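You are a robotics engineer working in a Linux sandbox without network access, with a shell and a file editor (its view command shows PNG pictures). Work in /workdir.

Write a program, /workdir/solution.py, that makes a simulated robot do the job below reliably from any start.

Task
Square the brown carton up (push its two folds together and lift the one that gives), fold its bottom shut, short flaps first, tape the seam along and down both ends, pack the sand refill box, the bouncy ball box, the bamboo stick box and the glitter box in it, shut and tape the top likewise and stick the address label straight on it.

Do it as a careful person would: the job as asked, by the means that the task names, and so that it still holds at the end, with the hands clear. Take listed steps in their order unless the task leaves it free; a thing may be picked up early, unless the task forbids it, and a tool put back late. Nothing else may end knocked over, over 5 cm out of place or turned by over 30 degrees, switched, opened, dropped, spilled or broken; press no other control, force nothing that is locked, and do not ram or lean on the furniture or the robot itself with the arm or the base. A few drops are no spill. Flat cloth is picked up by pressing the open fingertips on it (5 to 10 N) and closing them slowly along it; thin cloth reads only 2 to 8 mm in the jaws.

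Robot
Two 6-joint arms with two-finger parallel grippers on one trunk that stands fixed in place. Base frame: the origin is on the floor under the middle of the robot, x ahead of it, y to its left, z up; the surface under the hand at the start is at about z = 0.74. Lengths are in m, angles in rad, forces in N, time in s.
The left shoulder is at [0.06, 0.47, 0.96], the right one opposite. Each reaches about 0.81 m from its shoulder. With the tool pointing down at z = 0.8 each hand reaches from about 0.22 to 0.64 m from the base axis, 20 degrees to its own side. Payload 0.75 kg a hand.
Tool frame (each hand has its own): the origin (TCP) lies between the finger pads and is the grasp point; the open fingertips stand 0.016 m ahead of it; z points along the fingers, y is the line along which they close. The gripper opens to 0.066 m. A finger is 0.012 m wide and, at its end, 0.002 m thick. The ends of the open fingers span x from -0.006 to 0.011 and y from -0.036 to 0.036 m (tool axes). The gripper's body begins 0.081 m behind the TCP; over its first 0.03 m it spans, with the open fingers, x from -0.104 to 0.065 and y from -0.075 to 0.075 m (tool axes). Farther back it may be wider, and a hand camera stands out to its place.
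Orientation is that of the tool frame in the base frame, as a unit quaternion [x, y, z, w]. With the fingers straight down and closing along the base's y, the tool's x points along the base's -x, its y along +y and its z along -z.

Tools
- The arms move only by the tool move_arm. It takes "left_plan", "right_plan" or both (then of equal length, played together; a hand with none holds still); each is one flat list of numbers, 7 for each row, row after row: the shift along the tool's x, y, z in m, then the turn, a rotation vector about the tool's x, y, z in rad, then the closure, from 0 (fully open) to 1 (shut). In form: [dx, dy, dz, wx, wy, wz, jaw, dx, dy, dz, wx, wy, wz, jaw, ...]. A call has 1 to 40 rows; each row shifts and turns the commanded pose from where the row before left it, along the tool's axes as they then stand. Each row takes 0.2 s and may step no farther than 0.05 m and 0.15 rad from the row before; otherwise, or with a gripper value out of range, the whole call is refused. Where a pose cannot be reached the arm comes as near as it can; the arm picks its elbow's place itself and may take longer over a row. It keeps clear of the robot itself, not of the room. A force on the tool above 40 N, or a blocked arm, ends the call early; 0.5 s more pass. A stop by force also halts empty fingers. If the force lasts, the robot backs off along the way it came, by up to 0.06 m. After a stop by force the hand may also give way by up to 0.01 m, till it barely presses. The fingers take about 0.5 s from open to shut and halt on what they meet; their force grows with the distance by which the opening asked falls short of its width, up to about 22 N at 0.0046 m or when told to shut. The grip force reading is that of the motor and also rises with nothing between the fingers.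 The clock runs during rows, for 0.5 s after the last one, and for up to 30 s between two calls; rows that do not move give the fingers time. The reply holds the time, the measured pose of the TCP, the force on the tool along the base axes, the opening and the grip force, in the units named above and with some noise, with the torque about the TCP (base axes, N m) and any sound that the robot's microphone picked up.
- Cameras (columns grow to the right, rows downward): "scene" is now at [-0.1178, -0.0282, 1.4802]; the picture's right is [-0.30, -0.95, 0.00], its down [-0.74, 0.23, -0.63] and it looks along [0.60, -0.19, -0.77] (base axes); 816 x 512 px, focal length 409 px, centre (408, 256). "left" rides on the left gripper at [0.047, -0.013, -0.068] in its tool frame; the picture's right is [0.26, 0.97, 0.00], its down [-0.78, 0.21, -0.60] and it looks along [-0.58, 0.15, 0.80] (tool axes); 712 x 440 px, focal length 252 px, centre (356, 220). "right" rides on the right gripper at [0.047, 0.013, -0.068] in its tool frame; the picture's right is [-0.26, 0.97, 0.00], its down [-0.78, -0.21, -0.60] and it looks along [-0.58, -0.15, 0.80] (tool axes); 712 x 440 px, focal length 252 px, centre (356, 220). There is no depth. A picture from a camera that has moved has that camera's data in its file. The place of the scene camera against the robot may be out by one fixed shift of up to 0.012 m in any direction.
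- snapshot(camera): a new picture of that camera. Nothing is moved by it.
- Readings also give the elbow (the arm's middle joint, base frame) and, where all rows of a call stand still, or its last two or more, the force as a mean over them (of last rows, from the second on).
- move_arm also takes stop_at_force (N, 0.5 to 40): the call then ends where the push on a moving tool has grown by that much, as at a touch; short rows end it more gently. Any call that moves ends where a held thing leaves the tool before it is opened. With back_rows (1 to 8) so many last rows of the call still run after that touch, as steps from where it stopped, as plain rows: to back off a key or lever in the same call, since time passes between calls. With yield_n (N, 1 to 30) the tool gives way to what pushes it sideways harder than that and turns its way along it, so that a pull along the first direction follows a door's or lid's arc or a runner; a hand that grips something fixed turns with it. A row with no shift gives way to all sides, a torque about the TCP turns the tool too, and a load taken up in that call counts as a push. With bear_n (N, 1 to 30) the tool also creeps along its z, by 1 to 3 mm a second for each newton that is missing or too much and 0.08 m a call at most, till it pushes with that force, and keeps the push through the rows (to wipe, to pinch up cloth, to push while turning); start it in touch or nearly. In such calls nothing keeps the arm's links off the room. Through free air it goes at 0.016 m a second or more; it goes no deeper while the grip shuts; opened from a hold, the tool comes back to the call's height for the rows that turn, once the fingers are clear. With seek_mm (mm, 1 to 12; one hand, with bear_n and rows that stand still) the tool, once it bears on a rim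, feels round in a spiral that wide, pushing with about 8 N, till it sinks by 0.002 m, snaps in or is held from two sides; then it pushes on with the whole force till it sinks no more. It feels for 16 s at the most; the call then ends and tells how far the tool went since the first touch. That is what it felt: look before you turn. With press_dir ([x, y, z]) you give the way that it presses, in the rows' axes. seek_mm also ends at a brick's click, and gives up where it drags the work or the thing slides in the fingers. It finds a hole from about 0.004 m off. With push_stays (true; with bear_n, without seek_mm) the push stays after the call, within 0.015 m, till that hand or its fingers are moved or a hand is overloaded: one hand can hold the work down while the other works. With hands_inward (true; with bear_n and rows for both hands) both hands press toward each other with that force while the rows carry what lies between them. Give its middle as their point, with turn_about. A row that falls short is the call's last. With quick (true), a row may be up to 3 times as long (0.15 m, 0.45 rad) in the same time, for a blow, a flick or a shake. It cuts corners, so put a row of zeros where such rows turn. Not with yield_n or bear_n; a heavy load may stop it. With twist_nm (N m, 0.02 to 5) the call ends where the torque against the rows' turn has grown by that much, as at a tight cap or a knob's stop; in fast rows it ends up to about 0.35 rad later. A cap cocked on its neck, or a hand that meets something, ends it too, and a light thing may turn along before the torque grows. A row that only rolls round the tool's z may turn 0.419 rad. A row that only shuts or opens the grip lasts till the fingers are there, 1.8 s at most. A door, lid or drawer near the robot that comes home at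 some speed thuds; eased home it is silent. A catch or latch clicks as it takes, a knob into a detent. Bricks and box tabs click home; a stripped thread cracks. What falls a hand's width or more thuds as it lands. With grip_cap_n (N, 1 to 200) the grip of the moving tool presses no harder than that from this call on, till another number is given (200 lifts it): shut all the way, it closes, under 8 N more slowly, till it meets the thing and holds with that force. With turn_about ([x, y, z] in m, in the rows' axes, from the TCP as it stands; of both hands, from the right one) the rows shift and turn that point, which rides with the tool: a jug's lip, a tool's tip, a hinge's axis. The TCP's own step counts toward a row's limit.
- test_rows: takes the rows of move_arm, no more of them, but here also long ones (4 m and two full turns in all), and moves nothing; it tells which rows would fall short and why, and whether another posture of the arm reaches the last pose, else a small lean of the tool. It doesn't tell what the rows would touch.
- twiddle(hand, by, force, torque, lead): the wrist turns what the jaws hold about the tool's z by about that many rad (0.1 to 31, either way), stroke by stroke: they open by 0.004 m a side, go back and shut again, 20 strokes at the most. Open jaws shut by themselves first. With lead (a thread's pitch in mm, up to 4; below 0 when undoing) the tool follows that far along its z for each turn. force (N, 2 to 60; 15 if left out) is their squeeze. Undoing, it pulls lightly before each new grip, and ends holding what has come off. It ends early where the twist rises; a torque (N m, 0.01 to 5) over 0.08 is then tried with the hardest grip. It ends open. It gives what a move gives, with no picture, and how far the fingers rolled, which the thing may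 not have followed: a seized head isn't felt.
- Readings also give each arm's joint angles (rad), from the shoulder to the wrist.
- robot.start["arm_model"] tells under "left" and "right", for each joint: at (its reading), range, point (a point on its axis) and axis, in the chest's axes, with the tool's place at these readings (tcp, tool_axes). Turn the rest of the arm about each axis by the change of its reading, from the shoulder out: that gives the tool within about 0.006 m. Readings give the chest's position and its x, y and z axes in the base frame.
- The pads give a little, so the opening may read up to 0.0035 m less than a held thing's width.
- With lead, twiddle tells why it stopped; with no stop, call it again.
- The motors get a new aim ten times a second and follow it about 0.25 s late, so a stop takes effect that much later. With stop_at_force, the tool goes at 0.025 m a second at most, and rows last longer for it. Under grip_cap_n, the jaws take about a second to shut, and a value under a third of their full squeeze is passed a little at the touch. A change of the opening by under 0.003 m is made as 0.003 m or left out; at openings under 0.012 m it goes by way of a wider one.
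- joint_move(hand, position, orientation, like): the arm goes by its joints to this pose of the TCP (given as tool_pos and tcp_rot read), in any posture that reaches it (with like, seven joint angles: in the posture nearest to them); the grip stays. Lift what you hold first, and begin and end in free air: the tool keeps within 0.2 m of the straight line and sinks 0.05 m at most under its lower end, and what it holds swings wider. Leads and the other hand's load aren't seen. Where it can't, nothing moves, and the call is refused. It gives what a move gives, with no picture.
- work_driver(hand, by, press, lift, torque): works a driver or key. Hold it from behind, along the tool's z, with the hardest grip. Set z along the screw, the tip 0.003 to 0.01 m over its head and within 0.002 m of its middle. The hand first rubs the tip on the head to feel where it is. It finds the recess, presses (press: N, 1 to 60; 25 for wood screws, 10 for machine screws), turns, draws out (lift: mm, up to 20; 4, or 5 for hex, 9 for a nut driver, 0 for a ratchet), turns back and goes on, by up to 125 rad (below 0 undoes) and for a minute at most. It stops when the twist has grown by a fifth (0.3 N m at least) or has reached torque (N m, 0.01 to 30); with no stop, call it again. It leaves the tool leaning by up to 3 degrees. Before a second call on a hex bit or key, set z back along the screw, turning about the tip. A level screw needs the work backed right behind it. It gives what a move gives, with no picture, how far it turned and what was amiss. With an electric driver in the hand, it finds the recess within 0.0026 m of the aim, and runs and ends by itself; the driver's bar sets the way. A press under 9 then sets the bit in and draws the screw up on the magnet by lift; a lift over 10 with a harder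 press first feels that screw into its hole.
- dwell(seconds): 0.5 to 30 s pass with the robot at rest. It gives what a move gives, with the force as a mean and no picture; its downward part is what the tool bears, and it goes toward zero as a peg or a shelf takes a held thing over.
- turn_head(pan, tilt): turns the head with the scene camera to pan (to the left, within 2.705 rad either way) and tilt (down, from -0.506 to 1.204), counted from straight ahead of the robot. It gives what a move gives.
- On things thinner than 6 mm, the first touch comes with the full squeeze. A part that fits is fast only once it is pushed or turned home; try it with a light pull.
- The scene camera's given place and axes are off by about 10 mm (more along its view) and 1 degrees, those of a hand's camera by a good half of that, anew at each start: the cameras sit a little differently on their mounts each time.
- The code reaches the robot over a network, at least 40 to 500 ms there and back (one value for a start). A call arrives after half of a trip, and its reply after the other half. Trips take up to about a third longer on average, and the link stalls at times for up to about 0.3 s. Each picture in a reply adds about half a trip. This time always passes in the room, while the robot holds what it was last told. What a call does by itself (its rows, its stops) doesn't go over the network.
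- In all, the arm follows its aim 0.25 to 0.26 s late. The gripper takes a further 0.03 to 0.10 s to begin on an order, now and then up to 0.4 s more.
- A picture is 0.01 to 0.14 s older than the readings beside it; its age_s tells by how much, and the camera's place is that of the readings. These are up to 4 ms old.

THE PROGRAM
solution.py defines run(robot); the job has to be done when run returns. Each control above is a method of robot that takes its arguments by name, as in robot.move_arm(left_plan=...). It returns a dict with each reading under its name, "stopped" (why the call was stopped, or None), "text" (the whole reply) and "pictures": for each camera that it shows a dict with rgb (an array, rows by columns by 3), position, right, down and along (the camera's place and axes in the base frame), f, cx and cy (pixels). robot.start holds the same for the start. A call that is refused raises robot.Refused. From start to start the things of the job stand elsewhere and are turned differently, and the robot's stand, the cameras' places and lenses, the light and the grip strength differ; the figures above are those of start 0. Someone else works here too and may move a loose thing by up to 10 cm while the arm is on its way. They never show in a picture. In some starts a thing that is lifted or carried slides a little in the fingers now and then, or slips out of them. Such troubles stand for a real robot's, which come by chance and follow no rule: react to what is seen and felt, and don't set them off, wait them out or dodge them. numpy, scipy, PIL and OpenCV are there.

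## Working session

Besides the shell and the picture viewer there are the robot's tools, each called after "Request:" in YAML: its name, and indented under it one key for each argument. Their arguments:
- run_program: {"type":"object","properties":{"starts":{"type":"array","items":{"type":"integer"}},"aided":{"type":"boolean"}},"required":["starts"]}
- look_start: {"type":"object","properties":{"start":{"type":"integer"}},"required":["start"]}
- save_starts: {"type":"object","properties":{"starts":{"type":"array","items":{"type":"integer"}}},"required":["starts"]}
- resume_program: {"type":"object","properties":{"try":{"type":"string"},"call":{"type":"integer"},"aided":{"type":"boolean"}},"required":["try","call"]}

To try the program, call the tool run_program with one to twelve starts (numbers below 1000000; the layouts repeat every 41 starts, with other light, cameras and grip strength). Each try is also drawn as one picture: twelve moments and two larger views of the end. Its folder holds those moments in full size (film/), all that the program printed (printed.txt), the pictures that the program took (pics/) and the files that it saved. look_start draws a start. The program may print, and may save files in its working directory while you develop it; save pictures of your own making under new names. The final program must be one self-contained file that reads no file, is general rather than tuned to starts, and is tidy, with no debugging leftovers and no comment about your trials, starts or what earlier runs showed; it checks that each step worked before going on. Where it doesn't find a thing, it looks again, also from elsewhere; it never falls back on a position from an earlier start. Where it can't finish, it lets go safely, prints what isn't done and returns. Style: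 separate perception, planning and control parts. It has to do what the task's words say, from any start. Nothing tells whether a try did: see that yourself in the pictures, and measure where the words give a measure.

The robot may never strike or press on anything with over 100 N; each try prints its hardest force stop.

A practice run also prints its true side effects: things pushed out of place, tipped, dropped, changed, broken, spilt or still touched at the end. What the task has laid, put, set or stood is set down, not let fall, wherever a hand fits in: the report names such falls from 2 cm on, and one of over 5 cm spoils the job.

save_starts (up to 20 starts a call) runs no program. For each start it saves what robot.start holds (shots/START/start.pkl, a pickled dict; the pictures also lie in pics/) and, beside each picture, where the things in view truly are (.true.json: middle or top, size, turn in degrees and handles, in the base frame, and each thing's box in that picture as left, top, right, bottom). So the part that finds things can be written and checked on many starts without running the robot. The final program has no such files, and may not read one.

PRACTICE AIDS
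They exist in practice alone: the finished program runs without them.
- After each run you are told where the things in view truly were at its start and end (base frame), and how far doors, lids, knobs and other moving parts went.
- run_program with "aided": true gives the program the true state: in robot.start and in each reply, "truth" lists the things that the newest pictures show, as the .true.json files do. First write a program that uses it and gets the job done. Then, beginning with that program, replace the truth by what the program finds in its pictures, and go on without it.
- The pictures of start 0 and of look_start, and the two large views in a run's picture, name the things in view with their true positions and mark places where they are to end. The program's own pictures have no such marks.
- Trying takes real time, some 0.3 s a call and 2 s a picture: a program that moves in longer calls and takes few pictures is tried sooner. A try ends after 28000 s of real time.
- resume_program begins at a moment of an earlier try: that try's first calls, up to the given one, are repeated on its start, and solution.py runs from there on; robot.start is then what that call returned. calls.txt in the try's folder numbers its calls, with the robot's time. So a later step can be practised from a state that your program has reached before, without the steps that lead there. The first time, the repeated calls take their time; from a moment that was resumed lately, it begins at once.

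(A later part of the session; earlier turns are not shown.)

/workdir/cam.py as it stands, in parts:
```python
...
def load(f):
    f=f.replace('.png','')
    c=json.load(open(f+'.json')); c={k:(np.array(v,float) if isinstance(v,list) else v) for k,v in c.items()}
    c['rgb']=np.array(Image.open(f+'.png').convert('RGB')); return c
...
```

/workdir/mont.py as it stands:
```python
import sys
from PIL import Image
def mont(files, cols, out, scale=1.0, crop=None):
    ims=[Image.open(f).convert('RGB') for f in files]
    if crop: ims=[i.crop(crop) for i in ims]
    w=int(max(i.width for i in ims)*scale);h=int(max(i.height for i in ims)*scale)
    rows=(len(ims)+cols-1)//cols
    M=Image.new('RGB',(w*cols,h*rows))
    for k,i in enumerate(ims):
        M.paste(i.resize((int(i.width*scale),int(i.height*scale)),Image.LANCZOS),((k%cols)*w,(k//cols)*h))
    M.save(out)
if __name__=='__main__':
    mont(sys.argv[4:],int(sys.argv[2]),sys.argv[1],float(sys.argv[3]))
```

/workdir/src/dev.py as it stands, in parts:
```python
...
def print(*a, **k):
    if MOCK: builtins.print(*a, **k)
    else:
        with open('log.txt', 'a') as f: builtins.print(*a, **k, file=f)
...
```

```bash
cd /workdir; d=$(ls -d runs/* | tail -n 1); echo $d; cut -c1-200 $d/log.txt | sed 's/ l\[.*\]o[0-9]* r\[.*\]o[0-9]*$//'
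```

```text
runs/051_start12
## 2 square the carton up: t82 call 62 pics 0 real 0
t86 carton at[448 -160 746] yaw90 up0.00 th2 fl[0 0 -0 0]
t100 carton at[452 -137 779] yaw90 up0.00 th30 fl[0 0 -0 0]
t107 carton at[450 -143 773] yaw91 up-0.00 th25 fl[0 0 -0 0]
t112 carton at[450 -143 773] yaw91 up0.00 th25 fl[0 0 -0 0]
t136 carton at[457 -99 812] yaw90 up0.00 th80 fl[1 -0 -0 0]
t137 carton at[457 -99 812] yaw90 up0.00 th80 fl[1 -0 -0 0]
t163 carton at[465 -114 814] yaw95 up0.00 th91 fl[1 -0 -0 0]
## 3 stand the carton up: t163 call 114 pics 21 real 157
  t165.9 l[447 -70 924]e[-2 -1 -4]F[7 -14 -5]o66 r[460 -311 860]e[1 -2 -1]F[8 2 -4]o66 at[465 -114 814] yaw95 up0.00 th91 fl[1 0 -0 0]
  t170.0 l[452 24 805]e[-1 1 -7]F[-7 6 6]o66 r[460 -312 860]e[1 -3 -1]F[4 1 -4]o66 at[465 -114 814] yaw95 up-0.00 th91 fl[1 -0 -0 0]
  t172.6 l[452 24 805]e[-1 0 -8]F[-5 5 6]o66 r[477 -254 812]e[1 -1 -2]F[-16 -2 3]o66 at[465 -114 814] yaw95 up0.00 th91 fl[1 -0 -0 0]
t173 carton at[465 -114 814] yaw95 up0.00 th91 fl[1 -0 -0 0]
  t173.9 l[451 5 804]e[-4 1 -9]F[-7 6 4]o66 r[475 -236 812]e[1 -3 -2]F[-15 -2 4]o66 at[465 -114 814] yaw95 up0.00 th91 fl[1 -0 -0 0]
  t175.1 l[453 4 807]e[-2 0 -6]F[1 -2 -8]o66 r[475 -232 812]e[0 1 -1]F[17 2 -7]o66 at[465 -114 814] yaw95 up0.00 th91 fl[1 -0 -0 0]
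  t176.1 l[455 4 812]e[-0 1 -1]F[0 -1 -7]o66 r[475 -233 815]e[0 0 1]F[-4 0 -5]o66 at[465 -114 814] yaw95 up-0.00 th91 fl[1 0 -0 0]
  t177.8 l[461 -8 813]e[5 5 -0]F[-12 18 10]o66 r[475 -215 813]e[2 -8 -1]F[-8 -11 6]o66 at[466 -110 814] yaw94 up0.00 th92 fl[1 0 -0 0]
  t184.2 l[315 -36 864]e[-5 -1 3]F[-4 5 8]o66 r[462 -189 865]e[8 -11 3]F[-2 -10 6]o66 at[390 -107 866] yaw133 up1.00 th88 fl[1 0 -0 0]
  t185.7 l[309 -22 860]e[0 1 -2]F[6 -10 -8]o66 r[470 -197 861]e[-1 0 -0]F[-12 -1 4]o66 at[389 -105 861] yaw133 up1.00 th88 fl[1 0 -0 0]
  t186.7 l[295 -5 860]e[2 1 -2]F[6 -8 -8]o66 r[486 -214 861]e[-1 -0 -0]F[-13 -2 3]o66 at[389 -105 861] yaw133 up1.00 th88 fl[1 0 -0 0]
t187 carton at[389 -105 861] yaw133 up1.00 th88 fl[1 0 -0 0]
## 4 fold the bottom's short flaps: t187 call 141 pics 37 real 214
t194 carton at[389 -105 862] yaw133 up1.00 th88 fl[1 0 -0 0]
t210 carton at[390 -106 861] yaw135 up1.00 th88 fl[74 -0 74 -1]
## 5 fold the bottom's long flaps: t210 call 154 pics 43 real 262
t216 carton at[390 -106 861] yaw135 up1.00 th88 fl[74 -0 74 -1]
t243 carton at[398 -100 861] yaw139 up1.00 th91 fl[86 48 87 37]
## 6 tape the bottom: t243 call 176 pics 49 real 342
   gun in hand [-1 1 -0] [-1 -1 0]
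t262 carton at[398 -100 861] yaw139 up1.00 th91 fl[86 48 87 37]
t268 roll [-125 -47] [-55 0 0] at [-133 1 -59] y-1 sh0 F [22 -2 -8] False
t270 roll [-116 -47] [-55 6 0] at [-113 4 -56] y-3 sh0 F [17 -2 -5] False
t271 roll [-116 -24] [-55 6 0] at [-113 3 -32] y-5 sh0 F [-0 -1 -12] False
t272 roll [-116 -2] [-55 6 0] at [-113 2 -11] y-6 sh0 F [0 -1 -12] False
t276 roll [-90 24] [-5 0 0] at [-94 -6 17] y-2 sh1 F [16 6 1] False
   t277.3 heard: rip
t277 roll [-90 14] [0 0 -6] at [-97 -4 12] y0 sh1 F [11 2 14] True
   t278.9 heard: rip
t279 roll [-60 14] [2 0 -6] at [-67 4 12] y-2 sh1 F [11 5 9] True
   t291.8 heard: rip, rip
t292 roll [20 14] [10 0 -6] at [10 -1 13] y-2 sh1 F [-4 -9 3] True
   t294.4 heard: rip, rip
t294 roll [93 14] [22 0 -6] at [82 -4 12] y1 sh1 F [-0 -11 2] True
   t297.8 heard: rip
t298 roll [128 -8] [62 0 0] at [124 0 -16] y0 sh1 F [0 4 0] True
   t299.8 heard: rip
t300 roll [116 -8] [62 -9 0] at [106 5 -14] y-3 sh1 F [-6 13 -6] True
   t301.1 heard: rip
t301 roll [116 -28] [62 -9 0] at [101 1 -30] y-4 sh1 F [-5 6 2] True
t303 roll [116 -47] [62 -9 0] at [100 1 -50] y-4 sh1 F [-6 7 1] False
   t306.8 heard: snap
t307 roll [170 80] [30 0 0] at [167 -7 73] y-0 sh1 F [0 -20 -13] False
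t321 carton at[398 -106 861] yaw140 up1.00 th91 fl[90 90 90 90]
## 7 turn the carton over: t321 call 218 pics 57 real 516
  t336.5 l[292 -18 828]e[-1 -2 0]F[0 -2 4]o66 r[509 -200 832]e[4 -4 4]F[-20 -6 3]o66 at[398 -106 861] yaw139 up1.00 th91 fl[90 90 90 90]
t336 carton at[398 -106 861] yaw140 up1.00 th91 fl[90 90 90 90]
  t337.9 l[308 -28 828]e[-0 -0 -0]F[-3 9 4]o66 r[496 -186 831]e[6 -3 3]F[24 8 -4]o66 at[398 -106 861] yaw140 up1.00 th91 fl[90 90 0 90]
  t339.0 l[308 -29 827]e[0 -1 -1]F[-4 9 4]o66 r[491 -185 828]e[2 -2 0]F[19 6 -4]o66 at[398 -106 861] yaw140 up1.00 th91 fl[90 90 0 90]
  t340.0 l[309 -29 827]e[1 -1 -1]F[-3 9 4]o66 r[490 -184 830]e[0 -1 2]F[-16 -6 1]o66 at[398 -106 861] yaw140 up1.00 th91 fl[90 90 0 90]
  t341.7 l[316 -41 827]e[-5 -1 -1]F[-12 19 9]o66 r[479 -178 829]e[9 -12 1]F[29 2 -4]o66 at[394 -107 861] yaw138 up1.00 th91 fl[90 90 0 90]
  t351.9 l[370 -1 833]e[6 1 5]F[-10 22 14]o66 r[421 -204 826]e[7 -15 -1]F[-6 -21 6]o66 at[400 -102 793] yaw106 up1.00 th91 fl[-0 0 -0 1][90 90 90 0]
  t353.4 l[360 14 824]e[1 -1 -3]F[6 -9 -9]o66 r[419 -213 828]e[-2 1 1]F[-11 -1 4]o66 at[397 -98 793] yaw105 up1.00 th91 fl[-0 0 -0 1][90 90 90 0]
  t354.3 l[355 35 824]e[1 -1 -3]F[6 -8 -8]o66 r[424 -236 827]e[-3 1 -1]F[-11 -0 4]o66 at[397 -98 793] yaw105 up1.00 th91 fl[-0 0 -0 1][90 90 90 0]
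t354 carton at[397 -98 793] yaw105 up1.00 th91 fl[-0 0 -0 1]
## 8 spread the top flaps: t354 call 241 pics 71 real 595
t362 carton at[397 -99 793] yaw105 up1.00 th91 fl[-0 0 -0 1]
t379 carton at[356 -139 793] yaw105 up1.00 th91 fl[2 -1 -0 1]
## 9 pack the boxes: t379 call 258 pics 77 real 638
t383 sand refill box [-13 52 851] moved [2 0 0] 1
   t401.8 STOP stopped in row 5 (right hand): the force on the tool passed its limit at 46 N (the readings are from after the
   t403.5 STOP stopped in row 6 (right hand): the force on the tool passed its limit at 46 N (the readings are from after the
t406 carton at[357 -139 793] yaw105 up1.00 th91 fl[1 1 -0 1]
t412 bouncy ball box [-13 -50 850] moved [2 2 0] 0
   t423.5 STOP stopped in row 5 (right hand): the force on the tool passed its limit at 55 N (the readings are from after the
   t425.2 STOP stopped in row 6 (right hand): the force on the tool passed its limit at 48 N (the readings are from after the
t428 carton at[357 -139 793] yaw106 up1.00 th91 fl[1 1 -0 0]
t431 bamboo stick box [70 56 848] moved [0 4 0] 0
   t445.8 STOP stopped in row 2 (right hand): the force on the tool passed its limit at 56 N (the readings are from after the
t448 carton at[357 -139 793] yaw106 up1.00 th91 fl[1 1 -0 -0]
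t454 glitter box [70 -50 849] moved [0 2 0] 0
   t465.7 STOP stopped in row 1 (right hand): the force on the tool passed its limit at 44 N (the readings are from after the
   t467.0 STOP stopped in row 4 (right hand): the force on the tool passed its limit at 48 N (the readings are from after the
t469 carton at[357 -138 793] yaw106 up1.00 th91 fl[1 1 -0 -0]
## 10 set the carton for shutting: t469 call 324 pics 93 real 782
  t477.4 l[322 -5 808]e[2 -1 -5]F[-2 5 4]o66 r[389 -274 808]e[-6 -1 -5]F[4 1 4]o66 at[357 -139 792] yaw106 up1.00 th91 fl[1 1 -0 0]
t477 carton at[357 -139 793] yaw106 up1.00 th91 fl[1 1 -0 -0]
  t478.8 l[327 -23 808]e[2 1 -5]F[-5 8 5]o66 r[383 -255 807]e[-6 -1 -5]F[12 1 -6]o66 at[357 -139 793] yaw106 up1.00 th91 fl[1 1 -0 -0][90 90 0 90]
  t479.7 l[326 -23 805]e[1 1 -7]F[1 2 -6]o66 r[388 -253 809]e[-2 1 -3]F[-2 -0 -7]o66 at[357 -139 793] yaw106 up1.00 th91 fl[1 1 -0 -0][90 90 0 90]
  t480.6 l[323 -23 805]e[-2 1 -7]F[6 -7 -6]o66 r[389 -253 813]e[-0 1 0]F[-3 1 -7]o66 at[357 -139 793] yaw106 up1.00 th91 fl[1 1 -0 -0][90 90 0 90]
  t482.4 l[328 -37 806]e[-2 4 -6]F[-11 26 13]o66 r[389 -239 814]e[7 -10 2]F[12 -12 -0]o66 at[357 -135 793] yaw107 up1.00 th91 fl[1 1 -0 -0][90 90 0 90]
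  t484.7 l[339 -15 806]e[-6 0 -7]F[-7 13 8]o66 r[487 -169 813]e[9 -10 0]F[-16 -12 5]o66 at[409 -90 793] yaw133 up1.00 th91 fl[1 1 -0 -0][90 90 0 90]
  t486.2 l[331 -1 805]e[-2 2 -7]F[5 -10 -8]o66 r[496 -179 810]e[1 -2 -3]F[-22 -6 3]o66 at[409 -90 793] yaw133 up1.00 th91 fl[1 1 -0 -0][90 90 0 90]
  t487.2 l[317 16 806]e[0 2 -6]F[4 -9 -8]o66 r[513 -198 809]e[2 -3 -3]F[-22 -6 3]o66 at[409 -90 793] yaw133 up1.00 th91 fl[1 1 -0 -0][90 90 0 90]
t487 carton at[409 -90 793] yaw133 up1.00 th91 fl[1 1 -0 -0]
## 11 fold the top's short flaps: t487 call 346 pics 107 real 816
t494 carton at[409 -90 793] yaw133 up1.00 th91 fl[1 1 -0 -0]
t510 carton at[410 -91 792] yaw133 up1.00 th91 fl[65 1 64 -0]
## 12 fold the top's long flaps: t510 call 359 pics 113 real 850
t516 carton at[410 -91 792] yaw133 up1.00 th91 fl[65 1 64 -0]
   t531.9 STOP stopped in row 6 (left hand): the arm was blocked; the commanded pose is now the measured one
t541 carton at[447 -67 792] yaw157 up1.00 th90 fl[65 2 64 0]
!! TROUBLE t541 fold the top's long flaps the long flaps do not stay down ['fold_long_flaps:1393']
```

View /workdir/runs/051_start12/film.png

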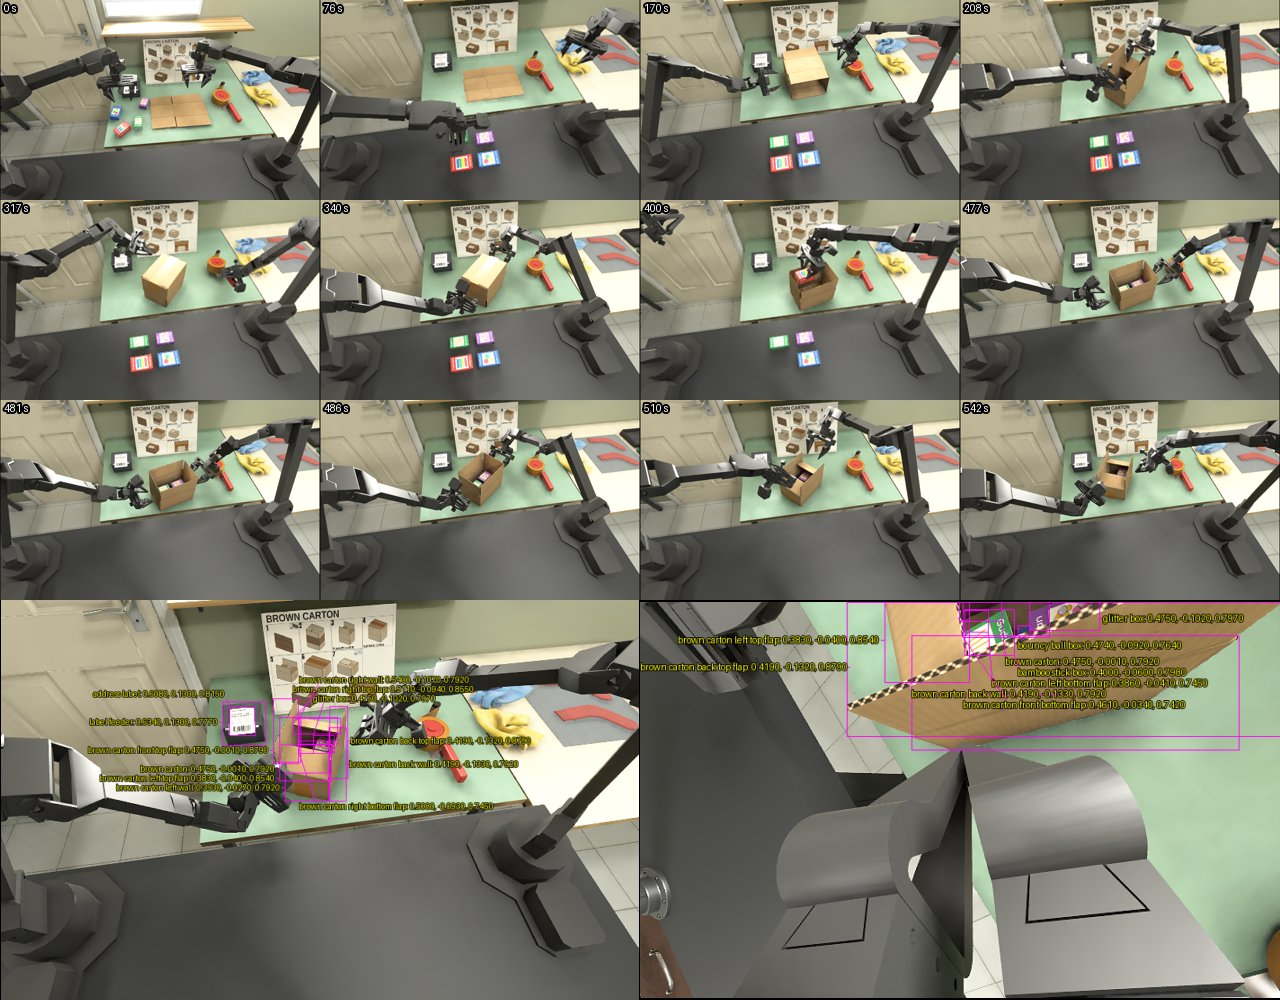

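```bash
cd /workdir; ls runs/051_start12/pics | grep png | tr '\n' ' '; sed -n 238,262p runs/051_start12/calls.txt | cut -c1-200
```

```text
078_left.png 079_right.png 080_scene.png 093_left.png 094_right.png 095_scene.png 103_left.png 104_right.png 105_scene.png 107_left.png 108_right.png 109_scene.png 118_left.png 119_right.png 120_scene.png 122_left.png 123_right.png 124_scene.png 132_left.png 133_right.png 134_scene.png 136_scene.png 139_scene.png 141_scene.png 142_left.png 143_right.png 144_scene.png 146_scene.png 148_scene.png 150_scene.png 152_scene.png 154_scene.png 156_scene.png 158_scene.png 159_left.png 160_right.png 161_scene.png 163_left.png 164_right.png 165_scene.png 173_left.png 174_right.png 175_scene.png 177_left.png 178_right.png 179_scene.png 197_left.png 198_right.png 199_scene.png 201_right.png 209_right.png 212_left.png 213_right.png 214_scene.png 243_left.png 244_right.png 245_scene.png 247_scene.png 248_left.png 249_right.png 250_scene.png 252_scene.png 254_scene.png 256_scene.png 258_scene.png 261_scene.png 263_scene.png 265_scene.png 266_left.png 267_right.png 268_scene.png 270_left.png 271_right.png 272_scene.png 283_left.png 284_right.png 285_scene.png 287_right.png 301_left.png 302_right.png 303_scene.png 305_right.png 317_left.png 318_right.png 320_scene.png 322_right.png 334_left.png 335_right.png 336_scene.png 338_right.png 351_left.png 352_right.png 353_scene.png 355_scene.png 356_left.png 357_right.png 358_scene.png 360_scene.png 362_scene.png 364_scene.png 366_scene.png 368_scene.png 370_scene.png 372_scene.png 373_left.png 374_right.png 375_scene.png 377_left.png 378_right.png 379_scene.png 386_left.png 387_right.png 388_scene.png 390_left.png 391_right.png 392_scene.png 408_left.png 409_right.png 410_scene.png 238 354.4 s snapshot
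239 354.6 s snapshot
240 354.7 s snapshot
241 354.9 s snapshot
242 362.3 s move_arm
243 362.4 s snapshot
244 362.5 s snapshot
245 362.6 s snapshot
246 363.5 s move_arm
247 364.3 s move_arm
248 365.5 s move_arm
249 366.7 s move_arm
250 369.8 s move_arm
251 373.4 s dwell
252 375.4 s move_arm
253 376.4 s dwell
254 377.6 s move_arm
255 378.9 s move_arm
256 379.0 s snapshot
257 379.2 s snapshot
258 379.3 s snapshot
259 382.8 s move_arm
260 382.9 s snapshot
261 383.9 s move_arm
262 384.8 s move_arm
```

```bash
cd /workdir; grep -E '^t(216|243|362|379|516|541) ' runs/051_start12/log.txt | cut -c1-200; P=runs/051_start12/pics; python3 mont.py /tmp/m.png 3 0.62 $P/177_left.png $P/270_left.png $P/390_left.png $P/272_scene.png $P/285_scene.png $P/392_scene.png; sed -n 368,400p runs/051_start12/calls.txt | tr '\n' ';'
```

```text
t216 carton at[390 -106 861] yaw135 up1.00 th88 fl[74 -0 74 -1] l[356 30 976]e[-1 0 1]F[-1 -0 3]o40 r[364 -133 1000]e[1 1 -2]F[-2 -2 0]o66
t243 carton at[398 -100 861] yaw139 up1.00 th91 fl[86 48 87 37] l[324 -3 949]e[2 2 -3]F[3 -10 -6]o30 r[355 -171 985]e[-0 -1 -1]F[9 7 1]o0
t362 carton at[397 -99 793] yaw105 up1.00 th91 fl[-0 0 -0 1] l[435 35 906]e[-0 0 -0]F[0 -2 4]o45 r[353 -110 939]e[2 1 -1]F[2 2 5]o40
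t379 carton at[356 -139 793] yaw105 up1.00 th91 fl[2 -1 -0 1] l[462 52 900]e[-1 0 -3]F[8 -7 -7]o40 r[331 -118 953]e[1 -2 -3]F[-8 -11 -4]o40
t516 carton at[410 -91 792] yaw133 up1.00 th91 fl[65 1 64 -0] l[379 42 900]e[-3 -4 -6]F[2 -1 5]o40 r[382 -119 933]e[2 -1 -0]F[2 1 4]o66
t541 carton at[447 -67 792] yaw157 up1.00 th90 fl[65 2 64 0] l[357 18 911]e[11 6 27]F[3 -9 -8]o30 r[368 -154 913]e[-3 -0 -5]F[9 7 -2]o0
368 521.9 s move_arm;369 523.9 s move_arm;370 526.2 s move_arm;371 527.9 s move_arm;372 530.2 s move_arm;373 531.9 s move_arm;374 535.5 s dwell;375 536.7 s move_arm;376 537.9 s move_arm;377 539.1 s move_arm;378 541.1 s move_arm;379 541.2 s snapshot;380 541.3 s snapshot;381 541.5 s snapshot;
```

View /tmp/m.png

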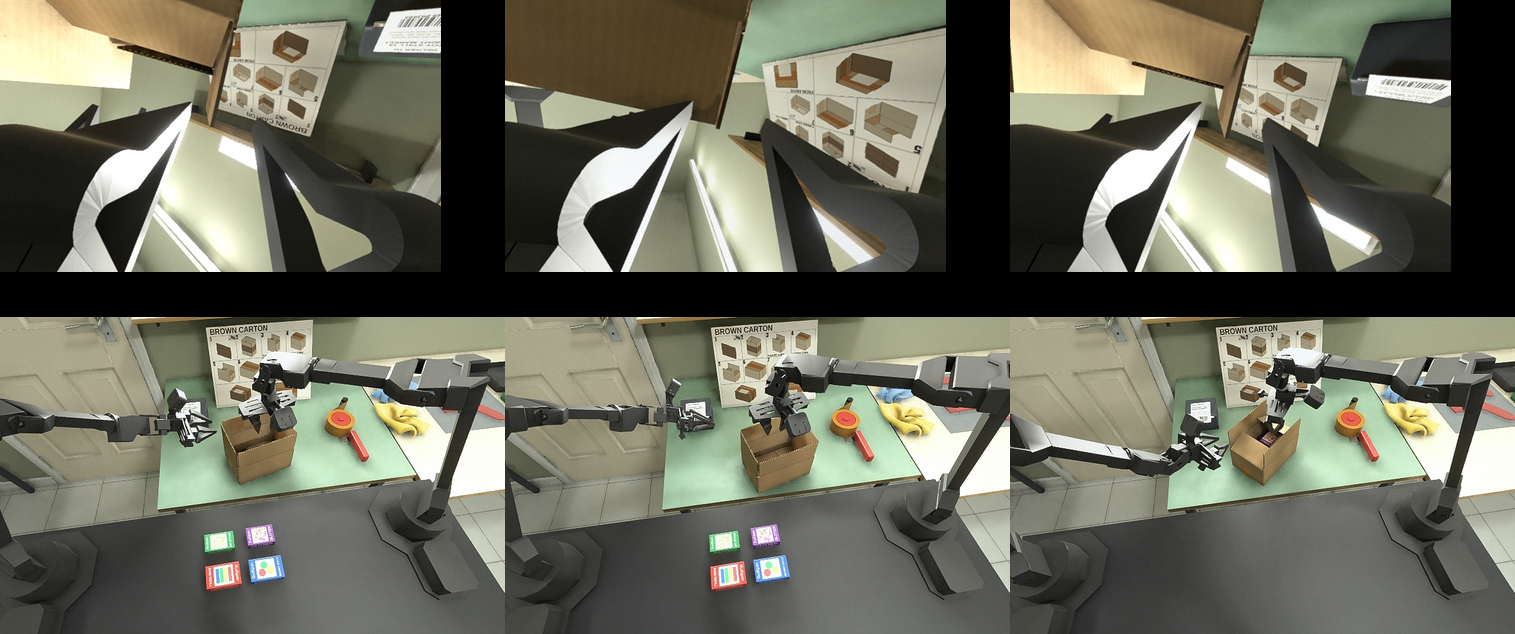

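```bash
cd /workdir; cat old/src1/x22.py; grep -l "x22\|label" runs/0[34]*/printed.txt | head; for d in $(grep -l "label" runs/04*/printed.txt | head -3); do echo $d; cut -c1-220 $d | head -40; ls $(dirname $d)/pics | grep png | tr '\n' ' '; done; python3 - <<'EOF'
import json
for c in ('scene','left'):
    for t in json.load(open(f'/workdir/shots/12/pics/000_{c}.true.json'))['things']:
        if 'label' in t['name']: print(t)
EOF
```

```text
def run(robot):
    a=X(robot); a.load('043_start12'); a.theta=rad(90)
    B=pose([0.372,-0.071,0.861],rot_z(rad(45.8))@rot_y(np.pi/2)); S=rim(B); H=gungrasp(); tipG=apply(inv(H),ROLLER)
    def G(x,z,p): return S@gunat([x,Y[0],z],EX,p)@H
    cur=[0.091,0.014,22,0,-6]; Y=[-0.006]; d=unit([0.5,-1,0]); qL=a.arms['left'].aim
    def L2(z): return S@at([0.016,-0.054,z],pointing(d,52,x=-d))
    def roll(*keys,step=0.006):
        K=[np.array(cur,float)]+[np.array(k,float) for k in keys]; cur[:]=keys[-1]
        W=[A+(Bq-A)*(i+1)/n for A,Bq in zip(K,K[1:]) for n in [max(1,int(np.ceil(max(np.abs(Bq-A)/[step,step,5,2,2]))))] for i in range(n)]
        Q=a.solve('right',[G(*w[:3]) for w in W])
        a.play(right=[pushing('right',q,tipG,S[:3,:3]@vec(w[3],0,w[4])) for q,w in zip(Q,W)],left=[pushing('left',qL,[0,0,TIP],S[:3,:3]@vec(-0.7*w[3],0,0)) for w in W]); R=show()
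        if 'MOCK' not in os.environ: Y[0]=np.clip(Y[0]-0.6*R[1],-0.015,0.015)
        return R
    def show():
        a.snap(); Gn=inv(S)@a.pose('right')@inv(H); R=apply(Gn,ROLLER); c=a.thing('brown carton')
        print('t%.0f'%a.reading['t'],np.array(cur),'at',np.round(R*1000),'F',np.round(a.force('right')),'dq',np.round((a.joints('right')-a.arms['right'].aim)*1000),*gunerr(a,H)[1:4:2],c['centre'][:2]); return R
    roll((0.095,0.02,30,0,0),(0.112,0.022,48,0,0),(0.128,0.012,58,0,0),(0.128,-0.008,58,0,0))
    roll((0.116,-0.008,58,0,0),(0.116,-0.008,58,-5.5,0)); roll((0.116,-0.026,58,-5.5,0)); roll((0.116,-0.045,58,-5.5,0))
    for p in (48,42,36,30,24,18):
        roll((0.116,-0.045,p,-1.5,0))
        if 'snap' in a.heard: break
    roll((0.14,-0.045,30,0,0),(0.16,0.06,30,0,0),step=0.02); a.go(left=L2(0.08)); a.snap('left')
    T=pose([0.379,-0.478,0.769],rot_z(rad(5)))@H; bl=blocks(a,B,ends=(0.052,0.1205))
    a.travel(bl,right=max(postures('right',shifted(T,[0,0,0.08]),0.0),key=lambda q:q[4])); a.go(right=shifted(T,[0,0,0.015])); a.go(right=shifted(T,[0,0,0.001]),shift=0.005)
    a.grip(right=0.05); a.go(right=T@pose([0,0,-0.07])); a.arms['right'].load=None; a.state(also=['gun'])
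    bl=blocks(a,B,ends=(0.052,0.1205))
    w=unit([1,-0.2,0]); a.set_jaw('left',1); a.prepare(bl,left=[S@at([0.14,0,0.03],pointing(w,35,x=w))]); a.snap('left')
    def lab(): a.snap(); t=a.thing('address label'); print('t%.0f'%a.reading['t'],'label',t['centre'],t['size'],t['yaw'],t['tilt'],'hand',np.round(apply(a.pose('left'),[0,0,TIP])*1000),a.opening('left'),a.force('left'),(a.thing('label feeder') or {}).get('centre')); a.snap('left')
    E=vec(0.551,0.13,0.815); z=vec(np.cos(rad(25)),0,-np.sin(rad(25))); best=[]
    for s in (1,-1):
        R=axes(z,s*EZ); P=lambda x,dz=0,R=R: tip_at(E+[x,0,dz],R); way=[P(-0.03,0.05),P(-0.02),P(0.013),P(-0.05,0.03)]
        best.append((best_start('left',way,a.arms['left'].aim)[0],s,P,way))
    print([b[:2] for b in best]); m,s,P,way=max(best,key=lambda b:b[0])
    a.set_jaw('left',0.03); a.prepare(bl,left=way); a.go(left=P(-0.015)); a.settle('left'); lab()
    a.go(left=P(0.013),shift=0.007); a.settle('left'); lab(); a.grip(left=0); lab()
    for k in ((0.0,0.003),(-0.03,0.01),(-0.06,0.03),(-0.1,0.08)): a.go(left=P(*k),shift=0.008); lab()
{'name': 'address label', 'centre': [0.608, 0.13, 0.815], 'size': [0.076, 0.114, 0.0], 'yaw': -90.0, 'tilt': 0, 'foot_top_z': [0.814, 0.816], 'box': [315, 220, 347, 240]}
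{'name': 'address label', 'centre': [0.608, 0.13, 0.815], 'size': [0.076, 0.114, 0.0], 'yaw': -90.0, 'tilt': 0, 'foot_top_z': [0.814, 0.816], 'box': [287, 267, 348, 323]}
```

```bash
cd /workdir; grep -l "label" runs/04*/*.txt | head; d=$(dirname $(grep -l " label \[" runs/04*/*.txt | head -1)); echo $d; grep -h " label \[" $d/*.txt | cut -c1-220 | head; ls $d/pics | grep png | tail -n 16 | tr '\n' ' '; grep -n "label" old/src1/x2[3-6].py | cut -c1-200
```

```text
runs/044_start12/log.txt
runs/044_start12
t425 label [0.608, 0.13, 0.815] [0.076, 0.114, 0.0] -90.0 0 hand [535. 129. 813.] 0.0299 [-0.2  1.7 -5.7] [0.634, 0.13, 0.777]
t429 label [0.608, 0.13, 0.815] [0.076, 0.114, 0.0] -90.0 0 hand [564. 130. 813.] 0.0299 [ 6.  -5.9 -7.8] [0.634, 0.13, 0.777]
t430 label [0.61, 0.13, 0.823] [0.076, 0.114, 0.0] -90.0 0 hand [567. 130. 829.] 0.0 [-1.8  0.8 -0.3] [0.634, 0.13, 0.777]
t431 label [0.598, 0.133, 0.83] [0.076, 0.114, 0.0] -89.0 25 hand [558. 132. 829.] 0.0 [11.2 -6.9 -1. ] [0.634, 0.13, 0.777]
t433 label [0.562, 0.133, 0.815] [0.076, 0.114, 0.0] -90.0 20 hand [521. 132. 818.] 0.0 [ 8.1 -8.2 -8.2] [0.634, 0.13, 0.777]
t435 label [0.534, 0.133, 0.828] [0.076, 0.114, 0.0] -90.0 12 hand [491. 133. 840.] 0.0 [ 7.  -7.9 -7.5] [0.634, 0.13, 0.777]
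t438 label [0.486, 0.132, 0.86] [0.076, 0.114, 0.0] -90.0 40 hand [451. 131. 890.] 0.0 [ 6.5 -9.2 -7.4] [0.634, 0.13, 0.777]
317_scene.png 321_left.png 326_scene.png 327_left.png 331_scene.png 332_left.png 334_scene.png 335_left.png 337_scene.png 338_left.png 340_scene.png 341_left.png 343_scene.png 344_left.png 346_scene.png 347_left.png 
```

```bash
cd /workdir; P=runs/044_start12/pics; python3 - <<'EOF'
import cv2,numpy as np
P='/workdir/runs/044_start12/pics/'
top=[cv2.resize(cv2.imread(P+f'{n}_left.png'),None,fx=0.53,fy=0.53) for n in (332,335,338,347)]
bot=[cv2.resize(cv2.imread(P+f'{n}_scene.png')[170:320,230:472],(top[0].shape[1],top[0].shape[0]),interpolation=cv2.INTER_CUBIC) for n in (331,334,343,346)]
cv2.imwrite('/tmp/m.png',np.vstack([np.hstack(top),np.hstack(bot)]))
EOF
```

```text
(no output)
```

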